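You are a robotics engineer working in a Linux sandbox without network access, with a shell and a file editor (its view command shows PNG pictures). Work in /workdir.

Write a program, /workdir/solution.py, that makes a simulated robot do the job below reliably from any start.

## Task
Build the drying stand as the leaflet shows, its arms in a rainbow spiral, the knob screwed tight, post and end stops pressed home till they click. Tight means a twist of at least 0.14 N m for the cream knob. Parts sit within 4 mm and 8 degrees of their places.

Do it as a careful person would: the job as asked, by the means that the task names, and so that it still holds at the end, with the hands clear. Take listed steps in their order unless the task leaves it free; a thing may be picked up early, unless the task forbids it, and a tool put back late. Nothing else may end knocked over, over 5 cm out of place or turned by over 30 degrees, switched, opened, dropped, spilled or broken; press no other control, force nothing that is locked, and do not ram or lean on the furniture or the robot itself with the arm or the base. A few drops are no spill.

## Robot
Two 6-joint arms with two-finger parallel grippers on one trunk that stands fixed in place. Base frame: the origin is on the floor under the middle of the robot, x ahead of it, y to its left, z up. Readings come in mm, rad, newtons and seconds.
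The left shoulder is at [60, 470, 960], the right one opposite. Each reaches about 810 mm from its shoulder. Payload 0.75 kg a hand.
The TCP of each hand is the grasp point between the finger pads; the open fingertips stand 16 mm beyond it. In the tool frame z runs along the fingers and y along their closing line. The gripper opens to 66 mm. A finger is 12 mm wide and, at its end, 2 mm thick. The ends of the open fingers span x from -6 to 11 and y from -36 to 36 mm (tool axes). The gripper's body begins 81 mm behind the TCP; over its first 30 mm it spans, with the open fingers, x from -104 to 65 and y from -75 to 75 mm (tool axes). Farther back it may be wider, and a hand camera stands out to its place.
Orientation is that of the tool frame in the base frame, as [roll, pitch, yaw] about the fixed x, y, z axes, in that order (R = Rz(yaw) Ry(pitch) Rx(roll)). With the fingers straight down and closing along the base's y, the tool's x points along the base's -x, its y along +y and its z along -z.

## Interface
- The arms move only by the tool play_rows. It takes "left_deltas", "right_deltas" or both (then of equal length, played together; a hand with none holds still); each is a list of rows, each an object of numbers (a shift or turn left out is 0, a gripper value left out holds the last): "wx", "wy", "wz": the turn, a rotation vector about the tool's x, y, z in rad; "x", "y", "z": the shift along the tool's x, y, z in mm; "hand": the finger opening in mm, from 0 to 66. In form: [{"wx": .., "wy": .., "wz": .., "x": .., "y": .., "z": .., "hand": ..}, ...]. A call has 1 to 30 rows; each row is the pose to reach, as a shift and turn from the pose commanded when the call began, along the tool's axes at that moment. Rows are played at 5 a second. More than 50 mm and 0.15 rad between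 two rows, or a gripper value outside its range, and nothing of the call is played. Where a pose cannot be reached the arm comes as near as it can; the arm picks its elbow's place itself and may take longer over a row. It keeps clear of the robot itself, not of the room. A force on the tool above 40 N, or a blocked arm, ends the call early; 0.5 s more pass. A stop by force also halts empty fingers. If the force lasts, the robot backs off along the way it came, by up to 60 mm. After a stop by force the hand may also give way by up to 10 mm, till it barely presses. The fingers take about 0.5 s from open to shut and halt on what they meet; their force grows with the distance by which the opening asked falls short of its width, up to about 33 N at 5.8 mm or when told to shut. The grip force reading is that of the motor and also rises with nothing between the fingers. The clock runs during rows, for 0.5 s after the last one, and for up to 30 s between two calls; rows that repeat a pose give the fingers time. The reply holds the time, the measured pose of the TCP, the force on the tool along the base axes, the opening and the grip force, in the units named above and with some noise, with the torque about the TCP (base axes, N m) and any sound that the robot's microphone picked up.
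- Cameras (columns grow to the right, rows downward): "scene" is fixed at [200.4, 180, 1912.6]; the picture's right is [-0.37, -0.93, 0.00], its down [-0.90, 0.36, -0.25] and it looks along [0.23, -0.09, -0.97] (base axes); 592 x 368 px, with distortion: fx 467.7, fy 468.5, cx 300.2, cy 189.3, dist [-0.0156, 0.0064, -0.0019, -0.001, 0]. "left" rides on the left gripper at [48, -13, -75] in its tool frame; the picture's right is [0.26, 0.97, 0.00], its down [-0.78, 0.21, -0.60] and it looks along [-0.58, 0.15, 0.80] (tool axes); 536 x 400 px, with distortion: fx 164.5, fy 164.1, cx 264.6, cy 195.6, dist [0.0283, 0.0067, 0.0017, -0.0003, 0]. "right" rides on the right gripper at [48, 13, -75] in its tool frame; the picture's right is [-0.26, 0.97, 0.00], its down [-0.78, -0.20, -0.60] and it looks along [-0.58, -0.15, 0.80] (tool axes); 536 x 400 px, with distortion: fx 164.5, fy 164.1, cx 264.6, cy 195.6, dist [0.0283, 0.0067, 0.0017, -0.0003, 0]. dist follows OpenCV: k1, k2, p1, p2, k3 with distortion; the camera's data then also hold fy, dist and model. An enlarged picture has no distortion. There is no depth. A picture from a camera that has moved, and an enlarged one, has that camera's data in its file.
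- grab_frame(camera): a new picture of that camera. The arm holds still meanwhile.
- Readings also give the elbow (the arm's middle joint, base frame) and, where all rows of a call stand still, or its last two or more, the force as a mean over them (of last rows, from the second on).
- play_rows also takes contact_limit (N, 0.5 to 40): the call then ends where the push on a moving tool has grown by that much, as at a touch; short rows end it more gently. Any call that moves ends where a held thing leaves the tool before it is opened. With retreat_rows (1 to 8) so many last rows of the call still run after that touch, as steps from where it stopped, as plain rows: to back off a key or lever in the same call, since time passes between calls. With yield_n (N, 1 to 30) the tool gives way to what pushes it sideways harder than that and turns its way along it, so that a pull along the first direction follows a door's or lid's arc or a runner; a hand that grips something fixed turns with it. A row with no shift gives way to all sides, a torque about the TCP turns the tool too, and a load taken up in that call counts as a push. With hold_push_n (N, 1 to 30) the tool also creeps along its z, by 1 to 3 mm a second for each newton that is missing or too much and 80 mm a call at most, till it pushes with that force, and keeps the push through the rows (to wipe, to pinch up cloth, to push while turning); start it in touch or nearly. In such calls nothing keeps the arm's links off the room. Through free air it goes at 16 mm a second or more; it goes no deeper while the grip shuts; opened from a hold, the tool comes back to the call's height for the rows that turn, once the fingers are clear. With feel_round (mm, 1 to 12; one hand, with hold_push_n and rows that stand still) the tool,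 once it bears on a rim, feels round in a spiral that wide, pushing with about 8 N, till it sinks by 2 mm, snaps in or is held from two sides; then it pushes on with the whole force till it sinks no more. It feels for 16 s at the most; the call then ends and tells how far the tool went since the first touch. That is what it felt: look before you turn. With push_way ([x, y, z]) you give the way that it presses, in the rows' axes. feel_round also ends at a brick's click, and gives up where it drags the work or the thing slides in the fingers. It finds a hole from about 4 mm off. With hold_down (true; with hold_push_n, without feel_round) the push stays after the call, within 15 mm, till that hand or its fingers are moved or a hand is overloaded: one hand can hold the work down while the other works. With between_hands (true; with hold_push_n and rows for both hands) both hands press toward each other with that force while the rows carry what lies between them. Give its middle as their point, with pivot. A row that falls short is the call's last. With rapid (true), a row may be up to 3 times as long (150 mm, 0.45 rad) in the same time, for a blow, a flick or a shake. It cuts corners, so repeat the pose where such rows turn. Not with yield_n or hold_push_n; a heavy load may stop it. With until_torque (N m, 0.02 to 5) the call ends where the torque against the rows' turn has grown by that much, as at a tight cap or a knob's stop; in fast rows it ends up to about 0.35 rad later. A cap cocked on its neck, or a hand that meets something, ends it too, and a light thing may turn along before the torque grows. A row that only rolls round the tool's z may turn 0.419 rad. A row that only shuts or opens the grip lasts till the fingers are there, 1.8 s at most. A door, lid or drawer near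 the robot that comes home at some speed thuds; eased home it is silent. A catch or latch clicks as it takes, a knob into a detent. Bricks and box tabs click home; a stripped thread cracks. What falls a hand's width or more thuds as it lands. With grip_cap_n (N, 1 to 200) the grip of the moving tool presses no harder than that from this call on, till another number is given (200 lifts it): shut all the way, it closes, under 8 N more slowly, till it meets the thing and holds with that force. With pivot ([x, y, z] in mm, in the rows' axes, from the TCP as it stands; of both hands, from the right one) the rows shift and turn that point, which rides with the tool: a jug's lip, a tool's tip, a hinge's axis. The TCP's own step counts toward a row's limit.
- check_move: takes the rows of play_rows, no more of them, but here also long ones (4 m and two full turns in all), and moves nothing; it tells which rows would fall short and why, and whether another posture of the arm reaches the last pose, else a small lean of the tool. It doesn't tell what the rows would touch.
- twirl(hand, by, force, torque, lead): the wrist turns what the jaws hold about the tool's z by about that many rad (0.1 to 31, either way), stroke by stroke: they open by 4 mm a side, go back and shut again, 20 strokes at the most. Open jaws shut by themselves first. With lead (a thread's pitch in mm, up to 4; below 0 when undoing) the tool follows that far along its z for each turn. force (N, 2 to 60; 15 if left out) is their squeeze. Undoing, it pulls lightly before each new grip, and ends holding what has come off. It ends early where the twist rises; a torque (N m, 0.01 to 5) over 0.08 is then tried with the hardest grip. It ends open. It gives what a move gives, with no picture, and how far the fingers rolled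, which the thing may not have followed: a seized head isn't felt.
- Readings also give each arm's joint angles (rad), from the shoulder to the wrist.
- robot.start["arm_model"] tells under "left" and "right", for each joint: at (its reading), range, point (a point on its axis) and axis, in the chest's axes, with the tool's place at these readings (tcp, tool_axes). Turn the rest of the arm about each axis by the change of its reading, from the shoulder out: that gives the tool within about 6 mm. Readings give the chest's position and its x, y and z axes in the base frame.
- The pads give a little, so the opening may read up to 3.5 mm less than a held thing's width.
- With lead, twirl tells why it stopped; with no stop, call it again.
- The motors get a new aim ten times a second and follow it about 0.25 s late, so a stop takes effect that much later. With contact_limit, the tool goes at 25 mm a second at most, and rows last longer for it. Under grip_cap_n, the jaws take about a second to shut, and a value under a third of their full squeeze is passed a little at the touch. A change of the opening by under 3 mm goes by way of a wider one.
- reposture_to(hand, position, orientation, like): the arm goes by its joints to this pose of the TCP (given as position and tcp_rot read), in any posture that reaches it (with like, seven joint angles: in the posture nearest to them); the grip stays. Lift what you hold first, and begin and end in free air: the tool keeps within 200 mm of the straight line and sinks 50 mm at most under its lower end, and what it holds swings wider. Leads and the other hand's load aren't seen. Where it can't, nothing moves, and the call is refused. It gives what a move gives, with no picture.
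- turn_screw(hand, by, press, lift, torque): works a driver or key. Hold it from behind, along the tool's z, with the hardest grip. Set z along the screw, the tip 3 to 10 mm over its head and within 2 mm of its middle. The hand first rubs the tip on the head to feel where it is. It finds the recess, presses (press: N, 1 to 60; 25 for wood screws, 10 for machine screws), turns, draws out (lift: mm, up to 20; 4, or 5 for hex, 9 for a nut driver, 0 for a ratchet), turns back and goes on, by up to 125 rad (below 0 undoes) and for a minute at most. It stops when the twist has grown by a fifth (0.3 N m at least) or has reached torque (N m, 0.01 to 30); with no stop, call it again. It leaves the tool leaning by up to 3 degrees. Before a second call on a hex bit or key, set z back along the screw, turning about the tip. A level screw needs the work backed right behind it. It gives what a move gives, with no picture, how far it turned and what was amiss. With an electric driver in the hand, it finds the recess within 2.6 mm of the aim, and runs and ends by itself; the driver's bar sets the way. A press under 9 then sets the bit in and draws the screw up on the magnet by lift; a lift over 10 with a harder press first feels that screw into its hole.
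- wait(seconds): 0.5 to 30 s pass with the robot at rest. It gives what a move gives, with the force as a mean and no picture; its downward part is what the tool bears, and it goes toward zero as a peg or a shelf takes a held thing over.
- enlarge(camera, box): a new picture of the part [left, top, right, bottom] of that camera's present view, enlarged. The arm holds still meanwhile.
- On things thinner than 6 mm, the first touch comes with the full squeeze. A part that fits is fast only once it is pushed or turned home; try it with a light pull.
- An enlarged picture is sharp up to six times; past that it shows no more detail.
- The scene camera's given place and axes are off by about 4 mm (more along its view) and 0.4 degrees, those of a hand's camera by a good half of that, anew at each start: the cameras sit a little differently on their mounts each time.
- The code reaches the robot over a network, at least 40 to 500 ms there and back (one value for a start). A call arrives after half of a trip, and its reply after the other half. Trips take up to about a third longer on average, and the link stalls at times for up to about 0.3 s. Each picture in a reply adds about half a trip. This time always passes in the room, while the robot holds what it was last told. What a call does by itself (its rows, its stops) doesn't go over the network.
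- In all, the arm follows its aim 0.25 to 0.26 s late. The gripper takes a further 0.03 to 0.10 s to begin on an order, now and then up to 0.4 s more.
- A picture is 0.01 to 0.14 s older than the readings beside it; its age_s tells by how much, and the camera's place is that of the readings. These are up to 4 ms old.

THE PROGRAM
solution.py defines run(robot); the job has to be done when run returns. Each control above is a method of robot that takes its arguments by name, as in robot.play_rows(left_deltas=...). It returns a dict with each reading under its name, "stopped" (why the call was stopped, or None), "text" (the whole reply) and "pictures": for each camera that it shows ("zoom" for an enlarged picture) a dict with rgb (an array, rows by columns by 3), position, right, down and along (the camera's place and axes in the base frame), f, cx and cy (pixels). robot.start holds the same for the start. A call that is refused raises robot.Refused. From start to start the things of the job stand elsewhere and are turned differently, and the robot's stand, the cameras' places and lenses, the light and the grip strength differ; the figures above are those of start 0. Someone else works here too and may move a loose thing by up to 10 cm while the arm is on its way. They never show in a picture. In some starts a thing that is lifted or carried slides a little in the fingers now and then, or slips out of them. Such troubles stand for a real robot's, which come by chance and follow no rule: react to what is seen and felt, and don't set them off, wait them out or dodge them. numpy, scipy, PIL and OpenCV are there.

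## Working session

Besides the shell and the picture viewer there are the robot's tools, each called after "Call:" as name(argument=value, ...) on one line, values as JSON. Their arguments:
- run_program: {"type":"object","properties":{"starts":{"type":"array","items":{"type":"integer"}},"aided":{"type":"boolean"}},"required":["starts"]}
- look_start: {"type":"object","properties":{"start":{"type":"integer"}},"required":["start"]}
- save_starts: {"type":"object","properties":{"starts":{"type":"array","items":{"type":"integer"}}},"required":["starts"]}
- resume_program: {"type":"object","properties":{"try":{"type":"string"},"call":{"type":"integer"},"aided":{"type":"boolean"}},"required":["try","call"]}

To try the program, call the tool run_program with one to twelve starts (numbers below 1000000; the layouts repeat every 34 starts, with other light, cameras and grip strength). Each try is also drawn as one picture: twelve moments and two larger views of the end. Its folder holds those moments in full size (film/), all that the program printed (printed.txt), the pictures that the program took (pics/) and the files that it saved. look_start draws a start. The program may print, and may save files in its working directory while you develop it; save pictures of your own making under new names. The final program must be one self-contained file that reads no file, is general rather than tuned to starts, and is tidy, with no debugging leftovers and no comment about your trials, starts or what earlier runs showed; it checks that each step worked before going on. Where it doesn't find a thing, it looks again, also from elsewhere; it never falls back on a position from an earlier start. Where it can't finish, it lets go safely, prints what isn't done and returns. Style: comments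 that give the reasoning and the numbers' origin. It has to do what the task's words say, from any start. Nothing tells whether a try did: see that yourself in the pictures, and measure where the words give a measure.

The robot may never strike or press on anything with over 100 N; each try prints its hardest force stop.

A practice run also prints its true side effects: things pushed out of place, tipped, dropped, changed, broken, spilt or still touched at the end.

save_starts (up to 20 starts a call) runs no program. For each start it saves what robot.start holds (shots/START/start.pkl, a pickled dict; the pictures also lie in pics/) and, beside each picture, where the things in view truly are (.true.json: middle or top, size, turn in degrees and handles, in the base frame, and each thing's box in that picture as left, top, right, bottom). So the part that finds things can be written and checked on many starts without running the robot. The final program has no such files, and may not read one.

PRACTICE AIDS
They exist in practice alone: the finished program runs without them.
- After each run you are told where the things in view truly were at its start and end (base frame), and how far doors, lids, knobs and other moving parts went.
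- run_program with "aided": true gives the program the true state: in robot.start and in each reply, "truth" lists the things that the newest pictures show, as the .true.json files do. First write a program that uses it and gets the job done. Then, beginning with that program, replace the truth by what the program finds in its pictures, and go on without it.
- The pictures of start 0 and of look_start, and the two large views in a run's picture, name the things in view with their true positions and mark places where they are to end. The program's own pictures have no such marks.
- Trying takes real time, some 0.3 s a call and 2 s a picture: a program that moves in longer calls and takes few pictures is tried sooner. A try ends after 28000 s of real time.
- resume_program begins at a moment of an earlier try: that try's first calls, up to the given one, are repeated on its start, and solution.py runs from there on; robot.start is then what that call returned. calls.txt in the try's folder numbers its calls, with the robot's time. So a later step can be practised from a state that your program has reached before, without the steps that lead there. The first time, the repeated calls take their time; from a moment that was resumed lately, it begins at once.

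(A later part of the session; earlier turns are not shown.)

```bash
cd /workdir; cat src/a_geometry.py src/b_arm.py src/h_hand.py
```

```text
import contextlib
import functools
import itertools
import re

import cv2
import numpy as np
from scipy.optimize import linear_sum_assignment
from scipy.spatial import ConvexHull
from scipy.spatial.distance import cdist
from scipy.spatial.transform import Rotation

DEG = np.pi / 180
UP = np.array([0.0, 0.0, 1.0])

from devlog import note  # dev


class Trouble(Exception):
    """A step did not work out; the caller looks again and tries anew."""


# ------------------------------------------------------------------ poses
# A pose is a 4 x 4 matrix (mm). These helpers also take stacks of poses.

def turn(axis, angle):
    """The pose that turns about x (0), y (1) or z (2)."""
    angle = np.asarray(angle, float)
    pose = np.tile(np.eye(4), angle.shape + (1, 1))
    i, j = (axis + 1) % 3, (axis + 2) % 3
    pose[..., i, i] = pose[..., j, j] = np.cos(angle)
    pose[..., j, i] = np.sin(angle)
    pose[..., i, j] = -np.sin(angle)
    return pose


def shift(x=0.0, y=0.0, z=0.0):
    pose = np.tile(np.eye(4), np.broadcast(x, y, z).shape + (1, 1))
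    pose[..., 0, 3], pose[..., 1, 3], pose[..., 2, 3] = x, y, z
    return pose


def inv(pose):
    back = np.swapaxes(pose, -1, -2).copy()
    back[..., 3, :3] = 0
    back[..., :3, 3] = -(back[..., :3, :3] @ pose[..., :3, 3:])[..., 0]
    return back


def carry(pose, points):
    """Points given in the pose's own frame, in the outer frame."""
    return np.atleast_2d(points) @ np.swapaxes(pose[..., :3, :3], -1, -2) + pose[..., None, :3, 3]


def twist(six):
    """The pose for a shift and a rotation vector."""
    pose = shift(*six[:3])
    pose[:3, :3] = cv2.Rodrigues(np.array(six[3:], float))[0]
    return pose


def untwist(pose):
    return np.concatenate([pose[..., :3, 3], Rotation.from_matrix(pose[..., :3, :3]).as_rotvec()], -1)


def heading(pose):
    return np.arctan2(pose[1, 0], pose[0, 0])


def lean(pose):
    return np.arccos(np.clip(pose[2, 2], -1, 1))


def wrap(angle, period=2 * np.pi):
    return (angle + period / 2) % period - period / 2


def pointing(bearing, tilt, roll=0.0):
    """Fingers down, then swung by tilt towards the bearing. With no roll, the camera is behind them."""
    return turn(2, bearing) @ turn(1, np.pi - np.asarray(tilt)) @ turn(2, roll)
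from a_geometry import *

# -------------------------------------------------------------------- arms
# Link lengths and joint ranges are those of robot.start["arm_model"]. The left arm counts
# three of its joints the other way round; here both are counted like the right one.
SHOULDER = {"left": np.array([60.0, 470.0, 960.0]), "right": np.array([60.0, -470.0, 960.0])}
SENSE = {"left": np.array([-1, 1, 1, -1, 1, -1]), "right": np.ones(6)}
UPPER_ARM, FOREARM, HAND_LENGTH = np.array([60.0, 300.0]), 300.0, 199.8
# Kept some degrees inside the ranges. The wrist stays bent: straight, it has no sideways motion.
LOWEST = np.array([-100, -70, 22, -165, 16, -165]) * DEG
HIGHEST = np.array([100, 69, 165, 165, 120, 165]) * DEG
# A joint rests behind its aim by its friction, and below it by its sag for each 300 mm of
# lever that the hand's weight has on it (rad; the aim less the reading, moving either way).
FRICTION = np.array([4.0, 9.5, 7.0, 2.0, 2.0, 4.5]) / 1000
SAG = np.array([0.0, 11.5, 9.0, 0.0, 0.0, 0.0]) / 1000
# The motors' torque for each radian of lag (N mm), from the force readings beside that lag.
STIFFNESS = np.array([70, 200, 230, 88, 122, 21]) * 1000.0
# Spread of what the readings miss: joint zeros, the base's place and tilt, the camera's
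# mount, and the links' bending under the hand's weight.
ERROR_SPREAD = np.r_[[0.03] * 6, [2.0] * 3, [0.012] * 2, [2.5] * 3, [0.004] * 3, [0.006] * 4]


def links(q):
    """The frames of the six joints and of the TCP, seen from the shoulder."""
    q = np.moveaxis(q, -1, 0)
    frames = [turn(2, q[0])]
    for step in (turn(1, q[1]), shift(UPPER_ARM[0], 0, UPPER_ARM[1]) @ turn(1, q[2] - np.pi / 2),
                 shift(FOREARM) @ turn(0, q[3]), turn(1, q[4]), turn(0, q[5]),
                 shift(HAND_LENGTH) @ turn(1, np.pi / 2)):
        frames.append(frames[-1] @ step)
    return frames


def jacobian(q, point):
    """How a point of the tool moves (rows 0 to 2) and the tool turns (3 to 5) with each joint."""
    frames = links(q)
    place = carry(frames[6], point)[..., 0, :]
    axes = np.stack([f[..., :3, i] for f, i in zip(frames, (2, 1, 1, 0, 1, 0))], -1)
    arms = np.stack([place - f[..., :3, 3] for f in frames[:6]], -1)
    return np.concatenate([np.cross(axes, arms, axis=-2), axes], -2)


def levers(q):
    """The lever of the hand's weight on each joint, in units of 300 mm."""
    return jacobian(q, [-12.0, 0.0, -130.0])[..., 2, :] / 300


def joints_for(pose, branch=1):
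    """Joint angles for poses seen from the shoulder; NaN where they are out of reach."""
    wrist = pose[..., :3, 3] - HAND_LENGTH * pose[..., :3, 2]
    far, upper = np.linalg.norm(wrist, axis=-1), np.linalg.norm(UPPER_ARM)
    crank = np.arctan2(*UPPER_ARM)
    with np.errstate(invalid="ignore"):
        at_shoulder = np.arccos((upper ** 2 + far ** 2 - FOREARM ** 2) / (2 * upper * far))
        at_elbow = np.arccos((upper ** 2 + FOREARM ** 2 - far ** 2) / (2 * upper * FOREARM))
    q0 = np.arctan2(wrist[..., 1], wrist[..., 0])
    q1 = np.arctan2(np.hypot(wrist[..., 0], wrist[..., 1]), wrist[..., 2]) - at_shoulder - crank
    q2 = np.pi - at_elbow + crank
    m = inv(turn(2, q0) @ turn(1, q1 + q2 - np.pi / 2)) @ pose @ turn(1, -np.pi / 2)
    return np.stack([q0, q1, q2, np.arctan2(branch * m[..., 1, 0], -branch * m[..., 2, 0]),
                     branch * np.arccos(np.clip(m[..., 0, 0], -1, 1)),
                     np.arctan2(branch * m[..., 0, 1], branch * m[..., 0, 2])], -1)


def between(a, b, pace=1.0):
    """Joint angles from a to b, in rows within the 50 mm and 0.15 rad that a row may have."""
    poses = links(np.linspace(a, b, 11))[6]
    steps = untwist(inv(poses[:-1]) @ poses[1:])
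    rows = 10 * (np.linalg.norm(steps.reshape(-1, 2, 3), axis=2) / [47, 0.14]).max()
    count = max(int(np.ceil(rows / pace)), 1)
    return a + np.arange(1, count + 1)[:, None] / count * (b - a)


class Arm:
    """One arm: its readings, what they miss (errors), and moves that allow for its soft joints."""

    def __init__(self, robot, side):
        self.robot, self.side = robot, side
        self.errors = np.zeros(len(ERROR_SPREAD))
        self.bias, self.sounds, self.shut = np.zeros(6), [], False
        self.read(robot.start)
        self.aim = self.q.copy()
        self.mount = inv(self.as_read) @ camera_pose(robot.start["pictures"][side])

    def read(self, reply):
        side = self.side
        self.as_read = shift(*reply[side + "_position"])
        self.as_read[:3, :3] = Rotation.from_euler("xyz", reply[side + "_tcp_rot"]).as_matrix()
        # The pose is given more finely than the joint angles are.
        rough = np.delete(reply[side + "_joint angles"], 2) * SENSE[side]
        fine = joints_for(shift(*-SHOULDER[side]) @ self.as_read, 1 if rough[4] > 0 else -1)
        self.q = fine if np.all(np.abs(fine - rough) < 0.02) else rough
        self.opening = reply[side + "_opening"]
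        self.force = np.array(reply.get(side + "_mean force", reply[side + "_force"]))
        self.moment = np.array(reply[side + "_moment"])
        self.listen(reply)

    def listen(self, reply):
        """Keep what the microphone picked up: a fit snaps as it takes, and pops as it comes apart."""
        for line in re.findall(r"^heard.*", reply.get("text", ""), re.MULTILINE):
            self.sounds += re.findall(r"snap|pop", line.replace("click", "snap"))

    def base(self, errors):
        return shift(*SHOULDER[self.side]) @ twist(np.r_[errors[6:11], 0])

    def tool(self, q=None, errors=None):
        """Where the tool truly is at these readings."""
        q = self.q if q is None else q
        errors = self.errors if errors is None else errors
        return self.base(errors) @ links(q + errors[:6] + np.r_[0, errors[17:], 0] * levers(q))[6]

    def lens(self, errors=None):
        """The camera in the tool's frame."""
        return twist((self.errors if errors is None else errors)[11:17]) @ self.mount

    def solve(self, pose):
        """The readings at which the tool truly has this pose; NaN where it can't."""
        q = joints_for(inv(self.base(self.errors)) @ pose) - self.errors[:6]
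        q = q - np.r_[0, self.errors[17:], 0] * levers(q)
        return np.where(((q >= LOWEST) & (q <= HIGHEST)).all(-1, keepdims=True), q, np.nan)

    def rest(self, q):
        """The aim about which the joints rest at q."""
        return q + SAG * levers(q) + self.bias

    def lag(self, q, force, point):
        """How far the aim must lead for this point of the tool to press with this force."""
        return np.asarray(force, float) @ jacobian(q, point)[..., :3, :] / STIFFNESS

    def rows(self, aims, opening=None):
        steps = inv(links(self.aim)[6]) @ links(np.atleast_2d(aims))[6]
        rows = [dict(zip(("x", "y", "z", "wx", "wy", "wz"), step)) for step in untwist(steps).tolist()]
        if opening is not None:
            rows[0]["hand"], self.shut = float(opening), opening == 0
        return rows

    def play(self, aims, opening=None, **options):
        """Give the motors these aims, one a row. Returns why the rows were stopped, or None."""
        aims = np.concatenate([between(a, b) for a, b in itertools.pairwise([self.aim, *np.atleast_2d(aims)])])
        for first in range(0, len(aims), 30):
            part = aims[first:first + 30]
            reply = self.robot.play_rows(**{self.side + "_deltas": self.rows(part, opening)}, **options)
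            if self.played(reply, part[-1]):
                return reply["stopped"] or "the arm fell short"
        return None

    def follow(self, path, opening=None, **options):
        """Bring the readings along this path: each joint's aim leads it by its friction."""
        lead, aims = np.zeros(6), []
        for a, b in itertools.pairwise([self.q, *path]):
            lead = np.clip(lead + (b - a) / 0.002, -1, 1)
            aims.append(self.rest(b) + lead * FRICTION)
        return self.play(aims + aims[-1:], opening, **options)

    def roll(self, angle, step=0.4, **options):
        """Turn the last joint alone; such rows may be up to 0.419 rad long."""
        count = int(abs(angle) / step) + 1
        rows = [{"wz": angle * min(k + 1, count) / count} for k in range(count + 1)]
        reply = self.robot.play_rows(**{self.side + "_deltas": rows}, **options)
        return self.played(reply, self.aim + [0, 0, 0, 0, 0, angle])

    def played(self, reply, aim):
        """Take in a reply. Where the rows were cut short, the motors' torque tells what their aim is now."""
        self.read(reply)
        cut = bool(reply["stopped"]) or np.abs(self.q - aim)[:3].max() > 0.3
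        torques = np.r_[self.force, 1000 * self.moment] @ jacobian(self.q, np.zeros(3))
        self.aim = self.rest(self.q) - torques / STIFFNESS if cut else aim.copy()
        return cut

    def reposture(self, q):
        """A move to a pose given outright, after which the aim is known again."""
        pose = shift(*SHOULDER[self.side]) @ links(q)[6]
        reply = self.robot.reposture_to(
            hand=self.side, position=pose[:3, 3].tolist(),
            orientation=Rotation.from_matrix(pose[:3, :3]).as_euler("xyz").tolist(),
            like=np.insert(q * SENSE[self.side], 2, 0).tolist())
        self.bias[:] = 0
        self.played(reply, q)


def camera_pose(picture):
    pose = shift(*picture["position"])
    u, _, v = np.linalg.svd(np.c_[picture["right"], picture["down"], picture["along"]])
    pose[:3, :3] = u @ v
    return pose
from g_planning import *

# ------------------------------------------------- moving, looking, holding
PARKED = shift(330, -560, 1050) @ pointing(-20 * DEG, 0)  # for the right hand
MIRROR = np.diag([1.0, -1, 1, 1])


class Hand(Planner):
    def __init__(self, robot, side, world):
        super().__init__(robot, side, world)
        self.wide = View(robot.start["pictures"][side], self)

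    def own(self, pose):
        """A pose for the right hand, mirrored if this is the left."""
        return pose if self.side == "right" else MIRROR @ pose @ MIRROR

    def move(self, path, opening=None, free=True, **options):
        if not np.isfinite(path).all():
            raise Trouble("a pose is out of reach")
        moved = np.abs(path[-1] - self.q) > 3 * FRICTION
        stopped = self.follow(path, opening, **options)
        note("   move", self.side, len(path), (path[-1] - self.q) * 1000, "bias", self.bias * 1000, self.force)  # dev
        self.checked(stopped)
        if free:
            self.bias += 0.4 * moved * np.clip(path[-1] - self.q, -0.03, 0.03)

    def travel(self, goal, opening=None):
        """Go to these readings by a free way, halting at its corners so as not to cut them."""
        if not np.isfinite(goal).all():
            raise Trouble("a pose is out of reach")
        corners = self.route(goal, max(self.opening, opening or 0))
        self.move(np.concatenate([[*between(a, b, 0.7 if self.load else 0.9), b]
                                  for a, b in itertools.pairwise([self.q, *corners])]), opening)

    def glide(self, pose, step=10, **options):
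        """Go to a tool pose in a straight line, step mm a row."""
        now = self.tool()
        way = untwist(inv(now) @ pose)
        rows = int(max(np.linalg.norm(way[:3]) / step, np.linalg.norm(way[3:]) / 0.08)) + 1
        self.move(self.solve(np.array([now @ twist(way * (k + 1) / rows) for k in range(rows)])), **options)

    def nudge(self, way, point):
        """Shift a point of the tool by a few mm with the three big joints. They move in jerks of
        1 to 2 mm, so the aims go 80 % of the way; a joint that is to stay is eased. The wrist
        jerks by 3 mm and is left alone."""
        step = np.linalg.solve(jacobian(self.q, point)[:3, :3], way)
        sense, lag = np.sign(step) * (np.abs(step) > 0.0009), (self.aim - self.rest(self.q))[:3]
        lead = np.where(sense == 0, 0.7 * lag, sense * np.maximum(0.8 * FRICTION[:3], sense * lag) + 0.8 * step)
        self.checked(self.play([self.aim + np.r_[lead - lag, 0, 0, 0]] * 2))

    def settle(self, pose, point, tolerance):
        """Bring a point of the tool to where this pose has it."""
        for _ in range(7):
            miss = (carry(pose, point) - carry(self.tool(), point))[0]
            note("   settle", miss)  # dev
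            if np.hypot(*miss[:2]) < tolerance and abs(miss[2]) < max(tolerance, 1.3):
                return
            self.nudge(np.clip(miss, -6, 6), point)

    def overreach(self, point):
        """How far (mm) the aim lies beyond the tool, friction apart: it presses with some 1.5 N a mm."""
        lag = self.aim - self.rest(self.q)
        return jacobian(self.q, point)[:3] @ (lag - np.clip(lag, -FRICTION, FRICTION))

    def checked(self, stopped):
        part = self.load
        if part and (self.opening < WIDTHS[part.kind] / 2 - 1 or "left the tool" in (stopped or "")):
            self.load, part.state, part.pose = None, "lost", self.tool() @ self.grip
            raise Trouble(f"the {part.name} slipped from the fingers")
        if stopped:
            raise Trouble(f"the {self.side} hand was stopped: {stopped}")

    def fingers(self, opening, force=200):
        """Open or shut the fingers; with a limit on their force they take a second."""
        self.play([self.aim] * (3 if force == 200 else 6), opening, grip_cap_n=force)

    def push(self, force):
        """Press down with this force, of which the joints' friction keeps back some 4 N."""
        aim = self.rest(self.q) + self.lag(self.q, -force * UP, TIP)
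        self.checked(self.play([np.r_[aim[:5], self.aim[5]]] * 2))

    def back_off(self):
        """Get away from whatever a failed step has left the hand close to."""
        try:
            if self.load and self.load.kind == "foot":
                return self.let_go("loose")
            if self.shut and not self.load and self.opening > 1.5:  # they are on something that is to stay
                self.fingers(min(self.opening + 16, 66))
            if self.room(self.q, self.opening, self.world.others(), self.outline())[0] < 20 or self.tool()[2, 3] < 790:
                self.glide(shift(z=30) @ self.tool() if self.load else self.tool() @ shift(z=-40), 8)
        except (Trouble, self.robot.Refused):
            self.play([self.rest(self.q)])

    def park(self):
        self.travel(self.solve(self.own(PARKED)), 0)

    def picture(self, points=None):
        """A picture enlarged round these points, or of the whole view."""
        return View(self.snap(None if points is None else self.box_round(points)), self)

    def box_round(self, points):
        pixels, size = self.wide.pixels(carry(inv(self.tool() @ self.lens()), points)), self.wide.size
        low, high = np.clip(pixels.min(0), 0, size), np.clip(pixels.max(0), 0, size)
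        half = size / 2 * np.clip(((high - low) / size).max(), 1 / 6, 0.9)
        middle = np.clip((low + high) / 2, half, size - half)
        return np.r_[middle - half, middle + half].round().astype(int).tolist()

    def snap(self, box=None):
        reply = self.robot.enlarge(camera=self.side, box=box) if box else self.robot.grab_frame(camera=self.side)
        self.listen(reply)
        return reply["pictures"]["zoom" if box else self.side]

    def sees(self, tool, points):
        """Would the camera see these points from this tool pose, past the fingers and their load?"""
        camera = tool @ self.lens()
        near = carry(inv(camera), points)
        screens = [(fingers_shape(self.opening), tool)] + ([(self.load.shape, tool @ self.grip)] if self.load else [])
        return (self.wide.within(self.wide.pixels(near), 8).all() and near[:, 2].min() > 15
                and not any(shape.hides(carry(inv(pose), points), (inv(pose) @ camera)[:3, 3]).any() for shape, pose in screens))

    def look_round(self, place, distance, count=3):
        """Pictures of a place's surroundings from several sides."""
        views = []
        for q in self.vantages(place, distance, count):
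            self.travel(q, None if self.load else 0)
            views += [self.picture(), self.picture(ball(place, 0.5 * distance))]
        return views

    def look_at(self, part, views, search=3.0):
        """Take one more picture of a part that is not held, and fit its pose to all of them."""
        views.append(self.picture(ball(part.middle, part.shape.radius + 2 * search + 2)))
        tip = 1 / part.shape.radius
        motion, share, last = refine(views, [(part.shape, part.pose)], shift(*part.middle),
                                     [4, 4, 2, 0.01 + tip / 4, 0.01 + tip / 4, 0.06],
                                     np.array([1, 1, 0.5, 0.003, 0.003, 0.01]) * search,
                                     self.world.others(part, around=part.middle))
        note("  look_at", part.name, share, last, carry(motion, part.middle)[0] - part.middle, untwist(motion)[3:] / DEG)  # dev
        note.picture(views[-1], [(part.shape, motion @ part.pose)], part.name)  # dev
        if last < SEEN:
            part.state = "lost"
            raise Trouble(f"the {part.name} is not where it was")
        part.pose = motion @ part.pose

    def close_in(self, part, grasp, opening, tolerance=1.5):
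        """Bring the open fingers round a part, looking at it again and again on the way in."""
        views = []
        self.travel(self.solve(part.pose @ grasp @ shift(z=-STAND_OFF)), opening)
        self.look_at(part, views)
        self.glide(part.pose @ grasp @ shift(z=-28))
        self.look_at(part, views, 1.5)
        self.glide(part.pose @ grasp, 6, free=False)
        self.settle(part.pose @ grasp, TIP, tolerance)
        self.look_at(part, views, 1.0)

    def grab(self, part, grasp):
        width = WIDTHS[part.kind]
        self.close_in(part, grasp, width + 20, 3 if part.kind == "foot" else 1.5)
        self.fingers(0)
        note("  closed", self.opening)  # dev
        if not width - 5 < self.opening < width + 3 or self.opening < 0.3:
            self.fingers(width + 20)
            raise Trouble(f"the fingers missed the {part.name}")
        self.load, part.state, self.grip = part, "held", inv(self.tool()) @ part.pose
        self.grip[1, 3] -= (self.grip @ grasp)[1, 3]  # the fingers have centred it

    def take(self, part, grasp):
        self.grab(part, grasp)
        self.glide(self.raised(self.tool(), LIFT), 8)
        self.check_hold()

    def drag(self, goal):
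        """Slide the held foot straight to the goal. That takes some 12 N. The aim leads by half of
        it, as the foot slips on in jerks; what is still missing then is added."""
        now = self.tool() @ self.grip
        way, angle = goal[:3, 3] - now[:3, 3], wrap(heading(goal) - heading(now))
        length = np.hypot(*way[:2]) + 1e-6
        shares = np.linspace(0, 1, int(max(length / 10, abs(angle) / 0.04)) + 2)
        path = self.solve(shift(*np.outer(way, shares)) @ shift(*now[:3, 3]) @ turn(2, angle * shares)
                          @ shift(*-now[:3, 3]) @ self.tool())
        self.move(path + self.lag(path, np.r_[way[:2] / length * 6, 3], TIP), free=False)
        missing = (goal - self.tool() @ self.grip)[:2, 3] @ way[:2] / length
        note("   drag", way, angle / DEG, self.force, self.opening, missing)  # dev
        if missing > 6:
            more = self.solve(shift(*way / length * min(missing, 25)) @ self.tool()) - self.q
            self.play(self.aim + np.outer([0.3, 0.6, 0.9, 0.9], np.nan_to_num(more)))
        self.play([self.rest(self.q)] * 2)

    def read_socket(self, foot):
        """Find how the foot's hexagon is turned, from a close picture of it."""
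        middle = carry(foot.pose, [0, 0, BOSS_HEIGHT])[0]
        view = self.picture(ball(middle, 24))
        fits = []
        for pose in foot.pose @ turn(2, np.arange(-24, 25, 12) * DEG):
            motion, share, _ = refine([view], [(SHAPES["socket"], pose)], shift(*middle), [2, 2, 0.5, 1e-3, 1e-3, 0.2],
                                      [1, 1, 0.2, 0, 0, 0.08])
            fits.append((share, motion @ pose))
        share, pose = max(fits, key=lambda f: f[0])
        note("  socket", [(round(s, 2), round(heading(p) / DEG, 1)) for s, p in fits])  # dev
        note.picture(view, [(SHAPES["socket"], pose)], "socket")  # dev
        foot.pose = foot.pose @ turn(2, heading(inv(foot.pose) @ pose))

    def check_hold(self):
        """See how the part sits in the fingers. It may have slid or swung between the pads."""
        part, tool = self.load, self.tool()
        view = self.picture(ball(carry(tool @ self.grip, part.shape.edges[::9, :3]), 8))
        slips = [FLAT, *(shift(*TIP) @ twist([x, 0, z, 0, swing * DEG, 0]) @ shift(*-TIP)
                         for x, z, swing in ((0, 4, 0), (-4, 0, 0), (4, 0, 0), (0, 0, -10), (0, 0, 10), (0, 8, 0)))]
        motion, share, _ = best_of([view], [(part.shape, tool @ self.grip)], tool @ slips @ inv(tool), tool @ shift(*TIP),
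                                   [2, 1.5, 2, 0.02, 0.06, 0.02], [1.5, 1.5, 1.5, 0.01, 0.03, 0.01],
                                   self.world.others(around=tool[:3, 3]))
        note("  hold", part.name, share, untwist(inv(tool) @ motion @ tool) / [1, 1, 1, DEG, DEG, DEG], self.opening)  # dev
        note.picture(view, [(part.shape, motion @ tool @ self.grip)], "hold")  # dev
        if share > SEEN:
            self.grip = inv(tool) @ motion @ tool @ self.grip
        part.pose = tool @ self.grip

    def let_go(self, state):
        """Ease off, open the fingers and draw them back."""
        part = self.load
        part.pose, part.state, self.load = self.tool() @ self.grip, state, None
        self.fingers(WIDTHS[part.kind] + 14)
        self.glide(self.tool() @ shift(z=-40), 8)

    def put(self, goals, cost=0.0):
        """Set the held part down on the table in one of these poses."""
        part = self.load
        plan = self.plan(part, goals, LIFT, cost=cost)
        if not plan:
            raise Trouble(f"no place is in reach for the {part.name}")
        self.travel(self.solve(shift(z=LIFT) @ plan[2] @ inv(self.grip)))
        self.check_hold()
        self.glide(shift(z=7) @ plan[2] @ inv(self.grip))
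        self.glide(shift(z=-2) @ plan[2] @ inv(self.grip), 3, free=False)
        self.let_go("loose")
        part.pose = plan[2]
        self.look_at(part, [])


TIP = np.array([0.0, 0.0, 10.0])  # the middle of the pads


def ball(points, radius):
    """Points that span the room within radius of the given ones."""
    return (np.atleast_2d(points)[:, None] + radius * np.r_[np.eye(3), -np.eye(3)]).reshape(-1, 3)
```

```bash
cd /workdir; cat src/i_job.py src/g_planning.py
```

```text
from h_hand import *

# ----------------------------------------------------------------- the job
# Poses of the right hand from which its half of the table is seen from many sides:
# x, y, z in mm, and bearing, tilt and roll in degrees.
LOOKOUTS = [(380, -560, 940, 0, 15, 0), (520, -520, 900, 70, 15, -40), (560, -300, 910, 20, 20, -120),
            (420, -300, 880, -40, 20, -30), (400, -200, 1030, 30, 10, 0), (300, -240, 950, 70, 15, 70),
            (460, -130, 900, -10, 25, 70), (520, -80, 880, 50, 35, 0), (320, -40, 900, 100, 15, 20)]
# Places in the mat's frame round which a part is looked for that the sweep has missed.
SEARCH_PLACES = [(150, 130, 0), (130, 380, 0), (150, -130, 0), (100, -380, 0), (-80, -150, 0), (-80, 250, 0), (0, -620, 0)]
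SITE_DISTANCE = 410  # from the right shoulder: there the hand can come down on all six pegs
OVERHANG = 200  # from the post: the stand's arms, and room for the hand beside them
SOCKET_DEPTH = 24.5
HOVER = 25  # mm over its entry from which a part is aimed
# The leaflet's order, and each part's pose over the foot's underside.
ARM_PLACES = [shift(z=103 + HUB_HEIGHT * k) @ turn(2, 60 * DEG * k) for k in range(6)]
PLACES = {"foot": FLAT, "post": shift(z=BOSS_HEIGHT - SOCKET_DEPTH), "dish": shift(z=BOSS_HEIGHT), "sleeve": shift(z=43),
          **dict(zip(HUES, ARM_PLACES)), "collar": shift(z=211), "knob": shift(z=220),
          **{stop: arm @ shift(ARM_LENGTH, 0, PAD_HEIGHT) for stop, arm in zip(STOPS, ARM_PLACES)}}
# Where the next part first meets one that others are put on.
SPIKES = {"foot": shift(z=BOSS_HEIGHT), "post": shift(z=POST_LENGTH), "arm": shift(ARM_LENGTH, 0, PEG_TOP)}
ALIKE = {"foot": SIXTHS, "post": SIXTHS, "arm": [FLAT]}  # turns that make no difference; others are round


class Job:
    def __init__(self, robot):
        self.robot, self.world = robot, World()
        self.parts, self.site, self.kept_free = self.world.parts, None, []
        self.right, self.left = self.hands = [Hand(robot, side, self.world) for side in ("right", "left")]
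        self.sounds = self.left.sounds = self.right.sounds

    def survey(self):
        """Both hands sweep the table, the left in reverse order so that they don't meet."""
        shots = []
        for stations in zip(LOOKOUTS, LOOKOUTS[::-1]):
            goals = [hand.rest(hand.solve(hand.own(shift(*s[:3]) @ pointing(*np.multiply(s[3:], DEG)))))
                     for hand, s in zip(self.hands, stations)]
            if not shots:
                for hand, goal in zip(self.hands, goals):
                    hand.reposture(goal)
            count = max(len(between(hand.aim, goal, 0.8)) for hand, goal in zip(self.hands, goals))
            reply = self.robot.play_rows(**{
                hand.side + "_deltas": hand.rows([*np.linspace(hand.aim, goal, count + 1)[1:], goal, goal], 0)
                for hand, goal in zip(self.hands, goals)})
            for hand, goal in zip(self.hands, goals):
                hand.played(reply, goal)
                # The half of the picture that the fingers leave free is also taken enlarged.
                pictures = [hand.snap(box) for box in (None, [28, 0, 284, 191], [252, 0, 508, 191])]
                shots.append((hand, pictures, inv(hand.as_read) @ camera_pose(pictures[0])))
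        for hand in self.hands:
            # The tool's angles are read in steps of 0.1 degrees; a mean gives the camera's mount more finely.
            mounts = np.array([mount for owner, _, mount in shots if owner is hand])
            note("mount", untwist(inv(hand.mount) @ mounts).mean(0) * [1, 1, 1, 1e3, 1e3, 1e3], untwist(inv(hand.mount) @ mounts).std(0) * [1, 1, 1, 1e3, 1e3, 1e3])  # dev
            hand.mount = hand.mount @ twist(untwist(inv(hand.mount) @ mounts).mean(0))
        views = [View(picture, hand) for hand, pictures, _ in shots for picture in pictures]
        note.save("survey", views)  # dev
        self.world.take_stock(self.hands, views)

    def lane(self):
        """The corners of a way for the foot to the bare table right of the mat, and the parts in that way."""
        foot, mat = self.parts["foot"], self.world.mat

        def on_mat(xs, ys):
            return carry(mat, np.reshape([(x, y, 0) for x in xs for y in ys], (-1, 3)))

        sites = on_mat(range(-100, 200, 20), range(-620, -540, 25)) if self.site is None else self.site[None, :3, 3]
        reach = np.linalg.norm(sites[:, :2] - SHOULDER["right"][:2], axis=1)
        sites, reach = sites[abs(reach - SITE_DISTANCE) < 55], reach[abs(reach - SITE_DISTANCE) < 55]
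        here = carry(inv(mat), foot.pose[:3, 3])[0]
        firsts = np.r_[foot.pose[None, :3, 3], on_mat(range(-100, 101, 10), np.arange(-160, here[1], 40))]
        seconds = on_mat(range(-100, 101, 10), [-400]) if here[1] > -380 else foot.pose[None, :3, 3]
        things = [p for p in self.parts.values() if p is not foot and p.state == "loose"]

        def leg(a, b):
            """For each pair of ends: the length, and each thing's distance from the foot's rim."""
            a, b = a[:, None, None], b[None, :, None]
            points = (a + np.linspace(0, 1, 25)[:, None] * (b - a)) * [1, 1, 0] + [0, 0, MAT_TOP + 3]
            gaps = [p.shape.distance(carry(inv(p.pose), points)).min(-1) - 70 for p in things]
            return np.linalg.norm(b - a, axis=-1)[..., 0], np.stack(gaps, -1)

        (one, gap1), (two, gap2), (three, gap3) = leg(foot.pose[None, :3, 3], firsts), leg(firsts, seconds), leg(seconds, sites)
        gaps = np.minimum(np.minimum(gap1[0, :, None], gap2)[:, :, None], gap3)
        crowding = sum(np.maximum(1 - p.shape.distance(carry(inv(p.pose), sites)) / OVERHANG, 0) for p in things)
        fixed = np.array([p.kind in ("cradle", "post") for p in things])
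        trouble = np.where(gaps < np.where(fixed, 8, 12), np.where(fixed, 50, 1), np.maximum(25 - gaps, 0) / 40)
        costs = (trouble.sum(-1) + ((one[0, :, None] + two)[:, :, None] + three) / 500
                 + ((reach - SITE_DISTANCE) / 60) ** 2 / 2 + 2 * crowding)
        i, j, k = np.unravel_index(costs.argmin(), costs.shape)
        self.site = shift(*sites[k, :2], TABLE_TOP)
        return (np.array([foot.pose[:3, 3], firsts[i], seconds[j], sites[k]]),
                [p for p, gap, stays in zip(things, gaps[i, j, k], fixed) if gap < 12 and not stays])

    def base_of(self, part):
        """The part that this one is put on."""
        if part.kind == "stop":
            return self.parts[list(HUES)[STOPS.index(part.name)]]
        return self.parts["foot" if part.kind == "post" else "post"]

    def seats(self, part):
        """The poses that the part may have in the stand, and the height from which it is aimed."""
        base = self.base_of(part)
        foot = base.pose @ inv(PLACES[base.name]) if base.state == "fitted" else self.site
        entry = (foot @ PLACES[base.name] @ SPIKES[base.kind])[2, 3]
        seat = foot @ PLACES[part.name]
        return seat @ np.array(ALIKE.get(part.kind, AROUND)), entry - seat[2, 3] + HOVER

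    def free_spots(self, part):
        """Poses on the mat or right of it in which the part would lie as usual, with room for the fingers."""
        x, y = np.meshgrid(np.arange(-170, 300, 20), np.arange(-690, 200, 20))
        turns = AROUND[::2] if part.kind in ("arm", "post") else [FLAT]
        places = carry(self.world.mat, np.c_[x.ravel(), y.ravel(), 0 * x.ravel()])
        places = places[np.linalg.norm(places[:, :2] - SHOULDER["right"][:2], axis=1) < 720]
        spots = shift(*places[:, :2].T, self.world.floor(*places[:, :2].T))
        spots = (spots[:, None] @ turns @ RESTS[part.kind][0][0]).reshape(-1, 4, 4)
        points = carry(spots, part.shape.edges[::len(part.shape.edges) // 40, :3])
        things = [*self.world.others(part), (Scenery(), self.world.mat), *self.kept_free]
        gap = np.min([shape.distance(carry(inv(pose), points)).min(1) for shape, pose in things], axis=0)
        inside, (x, y, _) = self.world.inside_mat(points[..., 0], points[..., 1]), carry(inv(self.world.mat), points).T
        on_table = (inside.max(1) < -8) & (y.max(0) < -430) & (y.min(0) > -715) & (x.min(0) > -165)
        keep = (gap > 14) & ((inside.min(1) > 3) | on_table)
        from_site = np.linalg.norm(points[keep, :, :2] - self.site[:2, 3], axis=2).mean(1)
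        return spots[keep], np.maximum(1 - (gap[keep] - 14) / 25, 0) / 2 + np.maximum(1 - from_site / OVERHANG, 0) * 3

    def relay(self, part, goals, rise):
        """A hand and a spot to which it can bring the part, such that the right hand can go on from there."""
        spots, costs = self.free_spots(part)
        costs = costs + self.right.ease(part, spots, goals, rise)
        best = None
        for hand in self.hands:
            reach = np.linalg.norm(spots[:, :2, 3] - SHOULDER[hand.side][:2], axis=1)
            first = np.argsort(costs + (np.maximum(reach - 520, 0) / 80) ** 2)[:40]
            turns = [FLAT] if part.kind in ("arm", "post") else AROUND[::2]
            tried, weights = (spots[first, None] @ turns).reshape(-1, 4, 4), np.repeat(costs[first], len(turns))
            for _ in range(5):
                plan = hand.plan(part, tried, LIFT, cost=weights, seating=False)
                if not plan or best and plan[0] > best[1][0]:
                    break
                if self.right.plan(part, goals, rise, start=plan[2]):
                    best = hand, plan, tried, weights
                    break
                weights[np.linalg.norm(tried[:, :3, 3] - plan[2][:3, 3], axis=1) < 10] = np.inf
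        return best

    def fetch(self, part):
        """Get the part into the right hand, held so that it can be brought to its seat."""
        goals, rise = self.seats(part)
        if self.right.load is part and self.right.plan(part, goals, rise):
            return
        for _ in range(3):
            self.ready(part)
            plan = self.right.plan(part, goals, rise)
            relay = None if plan and plan[0] < 4 else self.relay(part, goals, rise)
            note("fetch", part.name, plan and plan[0], relay and (relay[0].side, round(relay[1][0], 1)))  # dev
            if plan and (not relay or plan[0] < relay[1][0] + 2):
                self.call(self.right)
                return self.right.take(part, plan[1])
            if not relay:
                break
            self.shift_part(part, *relay)
        raise Trouble(f"the {part.name} is out of reach")

    def shift_part(self, part, hand, plan, spots, costs):
        self.call(hand)
        hand.take(part, plan[1])
        hand.put(spots, costs)

    def set_aside(self, part):
        relay = self.relay(part, *self.seats(part))
        if not relay:
            raise Trouble(f"no place is free for the {part.name}")
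        self.shift_part(part, *relay)

    def clear_site(self):
        """Move the parts away that the growing stand would bar the hand from."""
        stand = []
        for part in map(self.parts.get, list(PLACES)[1:]):
            goals, rise = self.seats(part)
            if part.state == "loose" and np.linalg.norm(part.middle[:2] - self.site[:2, 3]) < OVERHANG + 60:
                plan = self.right.plan(part, goals, rise, more=stand)
                if not plan or plan[0] > 3:
                    self.set_aside(part)
            stand += [(part.shape, goals[0])] * (part.kind == "arm" or part.kind == "post")

    def call(self, hand):
        """Let this hand have the table to itself."""
        for other in self.hands:
            if other is not hand and np.abs(other.q - other.solve(other.own(PARKED))).max() > 0.1:
                other.park()

    def slide_foot(self, corners):
        """One leg of the foot's way, as long as one grip allows; by the right hand if it can."""
        foot = self.parts["foot"]
        way = next((c - corners[0] for c in corners[1:] if np.hypot(*(c - corners[0])[:2]) > 25), corners[-1] - corners[0])
        length = np.hypot(*way[:2]) + 1e-6
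        for limit, hand, share in itertools.product((2.5, 6), self.hands, (1, 0.7, 0.45, 0.25)):
            place = corners[0] + way * min(1, 300 / length) * share
            place[2] = self.world.floor(*place[:2])
            turns = np.arange(-60, 61, 15) * DEG
            goals = shift(*place) @ turn(2, heading(foot.pose) + turns)
            plan = hand.plan(foot, goals, 0, cost=(turns / (70 * DEG)) ** 2)
            if plan and plan[0] < limit:
                note("slide", hand.side, plan[0], corners[0], place)  # dev
                self.call(hand)
                hand.grab(foot, plan[1])
                hand.drag(plan[2])
                hand.let_go("loose")
                foot.pose = shift(*foot.pose[:2, 3], self.world.floor(*foot.pose[:2, 3])) @ turn(2, heading(foot.pose))
                hand.look_at(foot, [], 4)
                return hand.read_socket(foot)
        raise Trouble("the foot is out of reach")

    def place_foot(self):
        """The foot is too heavy to carry and stands too far off to build on it, so it is slid."""
        foot = self.parts["foot"]
        for _ in range(20):
            self.ready(*(p for p in self.parts.values() if p.pose is not None or p is foot))
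            corners, in_lane = self.lane()
            note("lane", corners[:, :2], [p.name for p in in_lane])  # dev
            lane = Shape().block(95, 50, corners[-1, :2])
            for a, b in itertools.pairwise(corners[:, :2]):
                lane.block(80, 50, a, b)
            self.kept_free = [(lane, shift(z=TABLE_TOP))]
            off = inv(self.site) @ foot.pose
            if in_lane:
                self.set_aside(in_lane[0])
            elif np.hypot(*off[:2, 3]) > 25:
                self.slide_foot(corners)
            else:
                self.site, foot.state = foot.pose, "fitted"
                self.kept_free = [(Shape().block(OVERHANG, 50), foot.pose)]
                return self.clear_site()

        raise Trouble("the foot doesn't get to its place")

    def ready(self, *parts):
        """Empty both hands, and find these parts if they are lost."""
        for hand in self.hands:
            if hand.load:
                hand.put(*self.spots_for(hand, hand.load))
        for part in parts:
            if part.state == "lost":
                self.look_for(part)

    def spots_for(self, hand, part):
        spots, costs = self.free_spots(part)
        first = np.argsort(costs + np.linalg.norm(spots[:, :2, 3] - hand.tool()[:2, 3], axis=1) / 200)[:150]
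        turns = [FLAT] if part.kind in ("arm", "post") else AROUND[::2]
        return (spots[first, None] @ turns).reshape(-1, 4, 4), np.repeat(costs[first], len(turns))

    def look_for(self, part):
        """Look for a part round where it was last seen, and then all over the table."""
        places = [(place, 270) for place in carry(self.world.mat, SEARCH_PLACES)]
        if part.pose is not None:
            last = np.r_[part.middle[:2], MAT_TOP]
            places = [(last, 200), (last, 320), *sorted(places, key=lambda p: np.linalg.norm(p[0] - last))]
        cradle, views = self.parts["cradle"], []
        for place, distance in places:
            hand = self.left if place[1] > 30 else self.right
            self.call(hand)
            views = views[-12:] + hand.look_round(place, distance)
            note.save("search", views)  # dev
            region = place[:2] - 1.2 * distance, place[:2] + 1.2 * distance
            if part.kind == "post":  # it may have gone along with its cradle
                state, cradle.state = cradle.state, "lost"
                self.world.search(views, ["cradle"], region)
                cradle.state = state if cradle.state == "lost" else "loose"
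            self.world.search(views, [part.kind], region)
            if part.state != "lost":
                return
        raise Trouble(f"the {part.name} is nowhere to be seen")

    def persist(self, step, *arguments):
        """Try a step till it works; each try begins from what is then known."""
        for _ in range(6):
            try:
                return step(*arguments)
            except (Trouble, self.robot.Refused) as why:
                note("TROUBLE", why)  # dev
                last = why
                for hand in self.hands:
                    hand.back_off()
        raise Trouble(last)
from f_world import *

# ---------------------------------------------------------------- planning


def box_points(low, high, step=12):
    axes = [np.linspace(a, b, int(np.ceil((b - a) / step)) + 1) for a, b in zip(low, high)]
    points = np.stack(np.meshgrid(*axes), -1).reshape(-1, 3)
    return points[((points == low) | (points == high)).any(1)]


@functools.cache
def hand_points(side, opening):
    """Points all over a hand, in the tool's frame, and the room that each is to have (mm)."""
    heights = np.linspace(FINGER[-1, 0], FINGER[0, 0] - 1.5, 18)
    finger = finger_points(np.array([np.interp(heights, FINGER[::-1, 0], c) for c in FINGER[::-1].T]).T, opening)
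    points = np.concatenate([
        finger, finger * [1, -1, 1],
        box_points((-20, -75, -103), (27, 75, -70)),  # rail
        box_points((-104, -25, -133), (-45, 25, -88)),  # the big camera
        box_points((41, 4, -96), (62, 22, -74)) * [1, 1 if side == "right" else -1, 1],  # the small one
        box_points((-40, -30, -220), (30, 30, -103), 20)])  # motor and wrist
    return points, np.interp(points[:, 2], [-70, 10], [6, 0])


def pinch(height, depth, tilt):
    """Fingers on an upright thing: depth mm from their tips they pass its axis at about this
    height, but their lower corner stays 2 mm over its underside."""
    aside = np.clip(tilt / (20 * DEG), -1, 1) * (depth < 7) * 4
    height = max(height, 2 + depth * np.cos(tilt) + (8 - abs(aside)) * abs(np.sin(tilt)))
    return shift(z=height) @ pointing(0, tilt) @ shift(-aside, 0, depth - 16)


def grasps(places, holds, tilts, liked):
    """All tool poses in a part's frame for these places, holds (height, depth) and tilts, and how much
    each is disliked. A second hold is a shallow one, for a part that is hard to get at."""
    tilts = np.array(tilts) * DEG
    poses = np.array(places)[:, None] @ np.array([pinch(*hold, tilt) for hold in holds for tilt in tilts])
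    dislike = np.add.outer(2.0 * np.arange(len(holds)), ((tilts - liked * DEG) / (35 * DEG)) ** 2)
    return poses.reshape(-1, 4, 4), np.tile(dislike.ravel(), len(places))


AROUND = turn(2, np.arange(0, 360, 15) * DEG)
SIXTHS, HALVES = AROUND[::4], AROUND[::12]
SMALL_TILTS, BIG_TILTS = range(-50, 55, 5), [t for t in range(-90, 95, 5) if abs(t) >= 40]
# The width between the fingers, and the grasps. A positive tilt has the camera underneath.
WIDTHS = {"foot": 34, "post": 14, "dish": 3, "sleeve": 26, "arm": 8, "collar": 30, "knob": 33, "stop": 19}
GRASPS = {
    "foot": grasps(AROUND, [(29, 12)], SMALL_TILTS, 10),
    "post": grasps(AROUND[::2], [(68, 10), (68, 3)], BIG_TILTS, 60),
    "dish": grasps([t @ shift(y=y) for t in AROUND for y in (-55, 55)], [(11, 6)], SMALL_TILTS, 20),
    "sleeve": grasps(AROUND, [(42, 12), (51, 5)], range(-90, 95, 5), 40),
    "arm": grasps([shift(x) @ t for x in (42, 50, 58) for t in HALVES], [(7, 5)], SMALL_TILTS, -10),
    "collar": grasps(AROUND, [(5, 3)], SMALL_TILTS, 0),
    "knob": grasps(AROUND, [(14, 11), (15, 4)], SMALL_TILTS, 0),
    "stop": grasps(AROUND, [(11, 8), (12, 4)], SMALL_TILTS, 0),
}
# At the stand, the knob is turned by the wrist's roll, and the camera has to see under a stop.
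SEATING = {**GRASPS, "sleeve": grasps(AROUND, [(42, 12)], range(-90, 95, 5), 40),
           "knob": grasps(AROUND, [(14, 11)], [0], 0), "stop": grasps(AROUND, [(11, 8)], range(0, 45, 5), 15)}
STAND_OFF = 65  # mm from which a part is looked at before the fingers go round it
LIFT = 45
SIGHT = np.array([-0.17, 0, 0.985])  # from the camera, well clear of the fingertips


class Planner(Arm):
    """An arm that knows the room it needs."""

    def __init__(self, robot, side, world):
        super().__init__(robot, side)
        self.world = world
        self.load, self.grip = None, None  # the part that is held, and its pose in the tool's frame

    def room(self, q, opening, things, load=()):
        """For each set of readings, the least room (mm) that hand, forearm and load have to spare."""
        q = np.atleast_2d(q)
        points, needs = hand_points(self.side, round(opening))
        points, needs = np.r_[points, np.reshape(load, (-1, 3))], np.r_[needs, np.zeros(len(load)), [45] * 8]
        elbow, wrist = (SHOULDER[self.side] + frame[:, None, :3, 3] for frame in links(q)[2:4])
        points = np.concatenate([carry(self.tool(q), points),
                                 elbow + np.linspace(0, 1, 8)[:, None] * (wrist - elbow)], 1)
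        spare = points[..., 2] - self.world.floor(points[..., 0], points[..., 1]) - needs
        least = np.minimum(spare.min(1), 40)
        for shape, pose in [(self.world.scenery, self.world.mat), *things]:
            near = shape.distance(carry(inv(pose), points[:, ::25].reshape(-1, 3))).reshape(len(q), -1).min(1) < 100
            if near.any():
                least[near] = np.minimum(least[near], (shape.distance(carry(inv(pose), points[near])) - needs).min(1))
        return least

    def outline(self):
        """Points of the load, in the tool's frame."""
        return carry(self.grip, self.load.shape.edges[::12, :3]) if self.load else ()

    def strain(self, q):
        """How awkward postures are: near a joint's end, stretched out, or with the wrist straight."""
        soft = np.array([20, 18, 25, 60, 20, 30]) * DEG
        nearness = np.maximum(1 - np.minimum(q - LOWEST, HIGHEST - q) / soft, 0)
        return np.nan_to_num((nearness ** 2).sum(-1) * 3 + 0.1 * q[..., 5] ** 2, nan=np.inf)

    def raised(self, pose, height):
        """The pose lifted, and drawn in a little, as the reach shrinks with the height."""
        inwards = SHOULDER[self.side][:2] - pose[..., :2, 3]
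        inwards *= 0.2 * height / np.linalg.norm(inwards, axis=-1, keepdims=True)
        return shift(inwards[..., 0], inwards[..., 1], height) @ pose

    def taking(self, poses):
        """Readings (on the last axis but one) for taking hold at these tool poses: before, there, after."""
        return self.solve(np.stack([poses @ shift(z=-STAND_OFF), poses, self.raised(poses, LIFT)], -3))

    def giving(self, poses, rise):
        """The same for coming down by rise mm to these tool poses and backing away."""
        return self.solve(np.stack([shift(z=rise) @ poses, poses, poses @ shift(z=-40)], -3))

    def spare(self, q, part, things):
        """The room along the way through these readings, with the fingers open for the part."""
        return self.room(np.concatenate([np.linspace(q[0], q[1], 5), np.linspace(q[1], q[2], 3)[1:]]),
                         WIDTHS[part.kind] + 16, things).min()

    def plan(self, part, goals, rise, start=None, cost=0.0, more=(), seating=True):
        """The best way to bring the part to one of the goals, from start or as it is held.
        Returns (cost, grasp, goal), or None."""
        held = start is None and self.load is part
        start = part.pose if start is None else start
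        holds, dislike = (inv(self.grip)[None], np.zeros(1)) if held else (SEATING if seating else GRASPS)[part.kind]
        things = [*self.world.others(part), *more]
        taking = self.taking(start @ holds)
        costs = dislike + (0 if held else self.strain(taking).max(-1))
        able = np.nonzero(np.isfinite(costs))[0]
        giving = np.concatenate([self.giving(some[:, None] @ holds[able], rise)
                                 for some in np.array_split(np.array(goals), len(goals) // 16 + 1)])
        costs = costs[able] + np.reshape(cost, (-1, 1)) + np.array([self.strain(q).max(-1) for q in giving])
        known = {}

        def tightness(q, pose):
            key = tuple(np.round(q[1], 3))
            if key not in known:
                spare = min(self.spare(q, part, things), self.clear_of(part, pose, q[1]))
                known[key] = np.inf if spare < -1 else max(2 - spare, 0) / 2
            return known[key]

        best = None
        for g, k in zip(*np.unravel_index(np.argsort(costs, axis=None), costs.shape)):
            total = costs[g, k]
            if total >= (best[0] if best else np.inf):
                break
            total += 0 if held else tightness(taking[able[k]], start)
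            total += tightness(giving[g, k], goals[g]) if total < np.inf else 0
            if total < (best[0] if best else np.inf):
                best = total, holds[able[k]], goals[g]
        return best

    def ease(self, part, starts, goals, rise):
        """The least strain with which the part could be brought to a goal from each start, room aside."""
        holds, dislike = SEATING[part.kind]
        costs = dislike + self.strain(self.giving(goals[:, None] @ holds, rise)).max(-1).min(0)
        able = np.argsort(costs)[:len(costs) // 2]
        near = np.linalg.norm(starts[:, :2, 3] - SHOULDER[self.side][:2], axis=1) < 760
        ease = np.full(len(starts), np.inf)
        for some in np.array_split(np.nonzero(near)[0], 20):
            ease[some] = (costs[able] + self.strain(self.solve(starts[some, None] @ holds[able]))).min(1)
        return ease

    def clear_of(self, part, pose, q):
        """The room between a part and the hand that holds it, the fingers apart."""
        points, needs = hand_points(self.side, WIDTHS[part.kind])
        body = points[:, 2] < -69
        return (part.shape.distance(carry(inv(pose) @ self.tool(q), points[body])) - needs[body]).min()

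    def vantages(self, point, distance, count):
        """Up to so many readings at which the camera sees the point past the fingers, from unlike sides."""
        turns = pointing(np.arange(0, 360, 20)[:, None] * DEG, np.arange(-30, 61, 15) * DEG).reshape(-1, 4, 4)
        q = self.solve(shift(*point) @ turns @ shift(*-self.mount[:3, 3] - distance * SIGHT))
        sights, things, chosen = turns[:, :3, :3] @ SIGHT, self.world.others(), []
        costs = self.strain(q) + 0.3 * np.nan_to_num(np.abs(q - self.q).sum(1)) + 4 * (1 + sights[:, 2])
        while len(chosen) < count and np.isfinite(costs.min()):
            k = costs.argmin()
            costs[k] = np.inf
            if self.room(q[k], self.opening, things, self.outline())[0] > 15:
                chosen.append(q[k])
                costs += 4 * np.exp(-np.sum((sights - sights[k]) ** 2, 1) / 0.15) + turns[:, :3, 0] @ turns[k, :3, 0]
        return chosen

    def route(self, goal, opening):
        """Readings to pass on the way to the goal: straight if there is room, else over the top."""
        things = self.world.others()
        load = self.outline()

        def spare(a, b):
            path = np.r_[[a], between(a, b, 0.3)]
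            return path, self.room(path, opening, things, load)

        def ways_out(q):
            """Postures higher up that are reached from q without coming closer to anything."""
            tool, ways = self.tool(q), [[]]
            for back, height in ((0, 50), (0, 110), (60, 0), (60, 80), (0, 180), (60, 170), (0, 260)):
                for way in ([self.solve(self.raised(tool @ shift(z=-back), height))], [q - [0, height / 500, 0, 0, 0, 0]]):
                    if np.all(way[0] >= LOWEST):
                        room = spare(q, way[0])[1]
                        if room.min() >= min(room[0] - 1.5, 15):
                            ways.append(way)
                            break
            return ways

        best = (-np.inf, [])
        for hard in (False, True):
            ways = itertools.product(ways_out(self.q), ways_out(goal)) if hard else [([], [])]
            for out, back in sorted(ways, key=lambda w: np.abs(np.diff([self.q, *w[0], *w[1], goal], axis=0)).sum()):
                path, room = spare((out or [self.q])[0], (back or [goal])[0])
                # The arm trails its aim, so the room has to grow with the distance from both ends.
                places = carry(self.tool(path), [(0, 0, 0), (-100, 0, -100)])
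                ends = [np.linalg.norm(places - places[k], axis=2).max(1) for k in (0, -1)]
                wanted = np.minimum(22, np.minimum(room[0] + 0.1 * ends[0], room[-1] + 0.1 * ends[1]) - 1.5)
                if np.all(room >= wanted):
                    return out + back + [goal]
                best = max(best, (room.min(), out + back + [goal]), key=lambda b: b[0])
        if best[0] < 3:
            raise Trouble("no free way for the hand")
        return best[1]
```

```bash
cd /workdir; cat runs/059_start10/log.txt | cut -c1-220 | head -80; cat dev/kn2.py
```

```text
 593 RESUMED /workdir/dev/ck/058_start10_593.npy 660.90
 597   knob 0.83 [-1.6 -0.2 -1.0]
 597    settle [0.2 1.5 0.3]
 598    settle [0.4 1.1 0.4]
 599    settle [0.4 1.0 0.3]
 600    settle [-0.3 -0.7 0.0]
 601    settle [-0.4 -0.7 0.0]
 602    settle [0.4 -0.2 1.0]
 604 TRUTH foot:-46/750 red:74/844 pur:14/932 collar:-161/946 post:74/853
 605 ST PUSH4:6/4
 606 REPLY  heard: pop
 606 ST -2.59:21/5<pop>
 607 TRUTH foot:-46/750 red:70/844 pur:8/933 collar:-166/946 post:68/853
 608 ST -2.55:39/4
 609 TRUTH foot:-46/750 red:69/844 pur:7/933 collar:-167/946 post:67/853
 610 ST PUSH10:34/9
 611 ST PUSH16:38/16
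 612 ST PUSH22:26/23
 613 ST -2.63:-10/23
 614 ST -2.72:-9/21
 615 TRUTH foot:-46/750 red:71/844 pur:15/933 collar:-159/946 post:76/853
 616 ST -3.01:-37/21
 617 ST PUSH14:-26/14
 618 TRUTH foot:-46/750 red:76/844 pur:21/933 collar:-153/946 post:81/853
 619 ST PUSH10:-26/13
 620 ST PUSH6:-21/5
 621 ST PUSH2:-21/6
 622 ST PUSH0:-25/-0
 623 ST []
 624 TRUTH foot:-46/750 red:76/844 pur:20/932 collar:-155/946 post:78/853
 624 END real 94 clock 1244.50
from harness import *
def fixup(job):
    R=job.right; k=job.parts['knob']; R.load=None; k.state='fitted'; k.pose=job.site@PLACES['knob']; k.pose=shift(-1.5,0,-1)@k.pose
    R.read(job.robot.start); R.reposture(R.rest(R.q)); job.sounds.clear(); job.post_out=False
def tr(job):
    job.robot.grab_frame(camera='scene'); t=job.robot.truth or []
    note('TRUTH',*[f"{x['name'].split()[-1] if 'arm' not in x['name'] else x['name'][:3]}:{x['yaw']:.0f}/{x['centre'][2]:.0f}" for x in t if re.search('knob|post|foot|collar|purple|red',x['name'])])
def step(job,a):
    R=job.right; R.roll(a); s=list(job.sounds); job.heed_post()
    note('ST',f'{R.q[5]:.2f}:{R.moment[2]*100:.0f}/{R.force[2]:.0f}'+''.join('<'+x+'>' for x in s)); return R.moment[2]
def push(job,F):
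    R=job.right; R.push(F); s=list(job.sounds); job.heed_post(); note('ST',f'PUSH{F}:{R.moment[2]*100:.0f}/{R.force[2]:.0f}'+''.join('<'+x+'>' for x in s))
```

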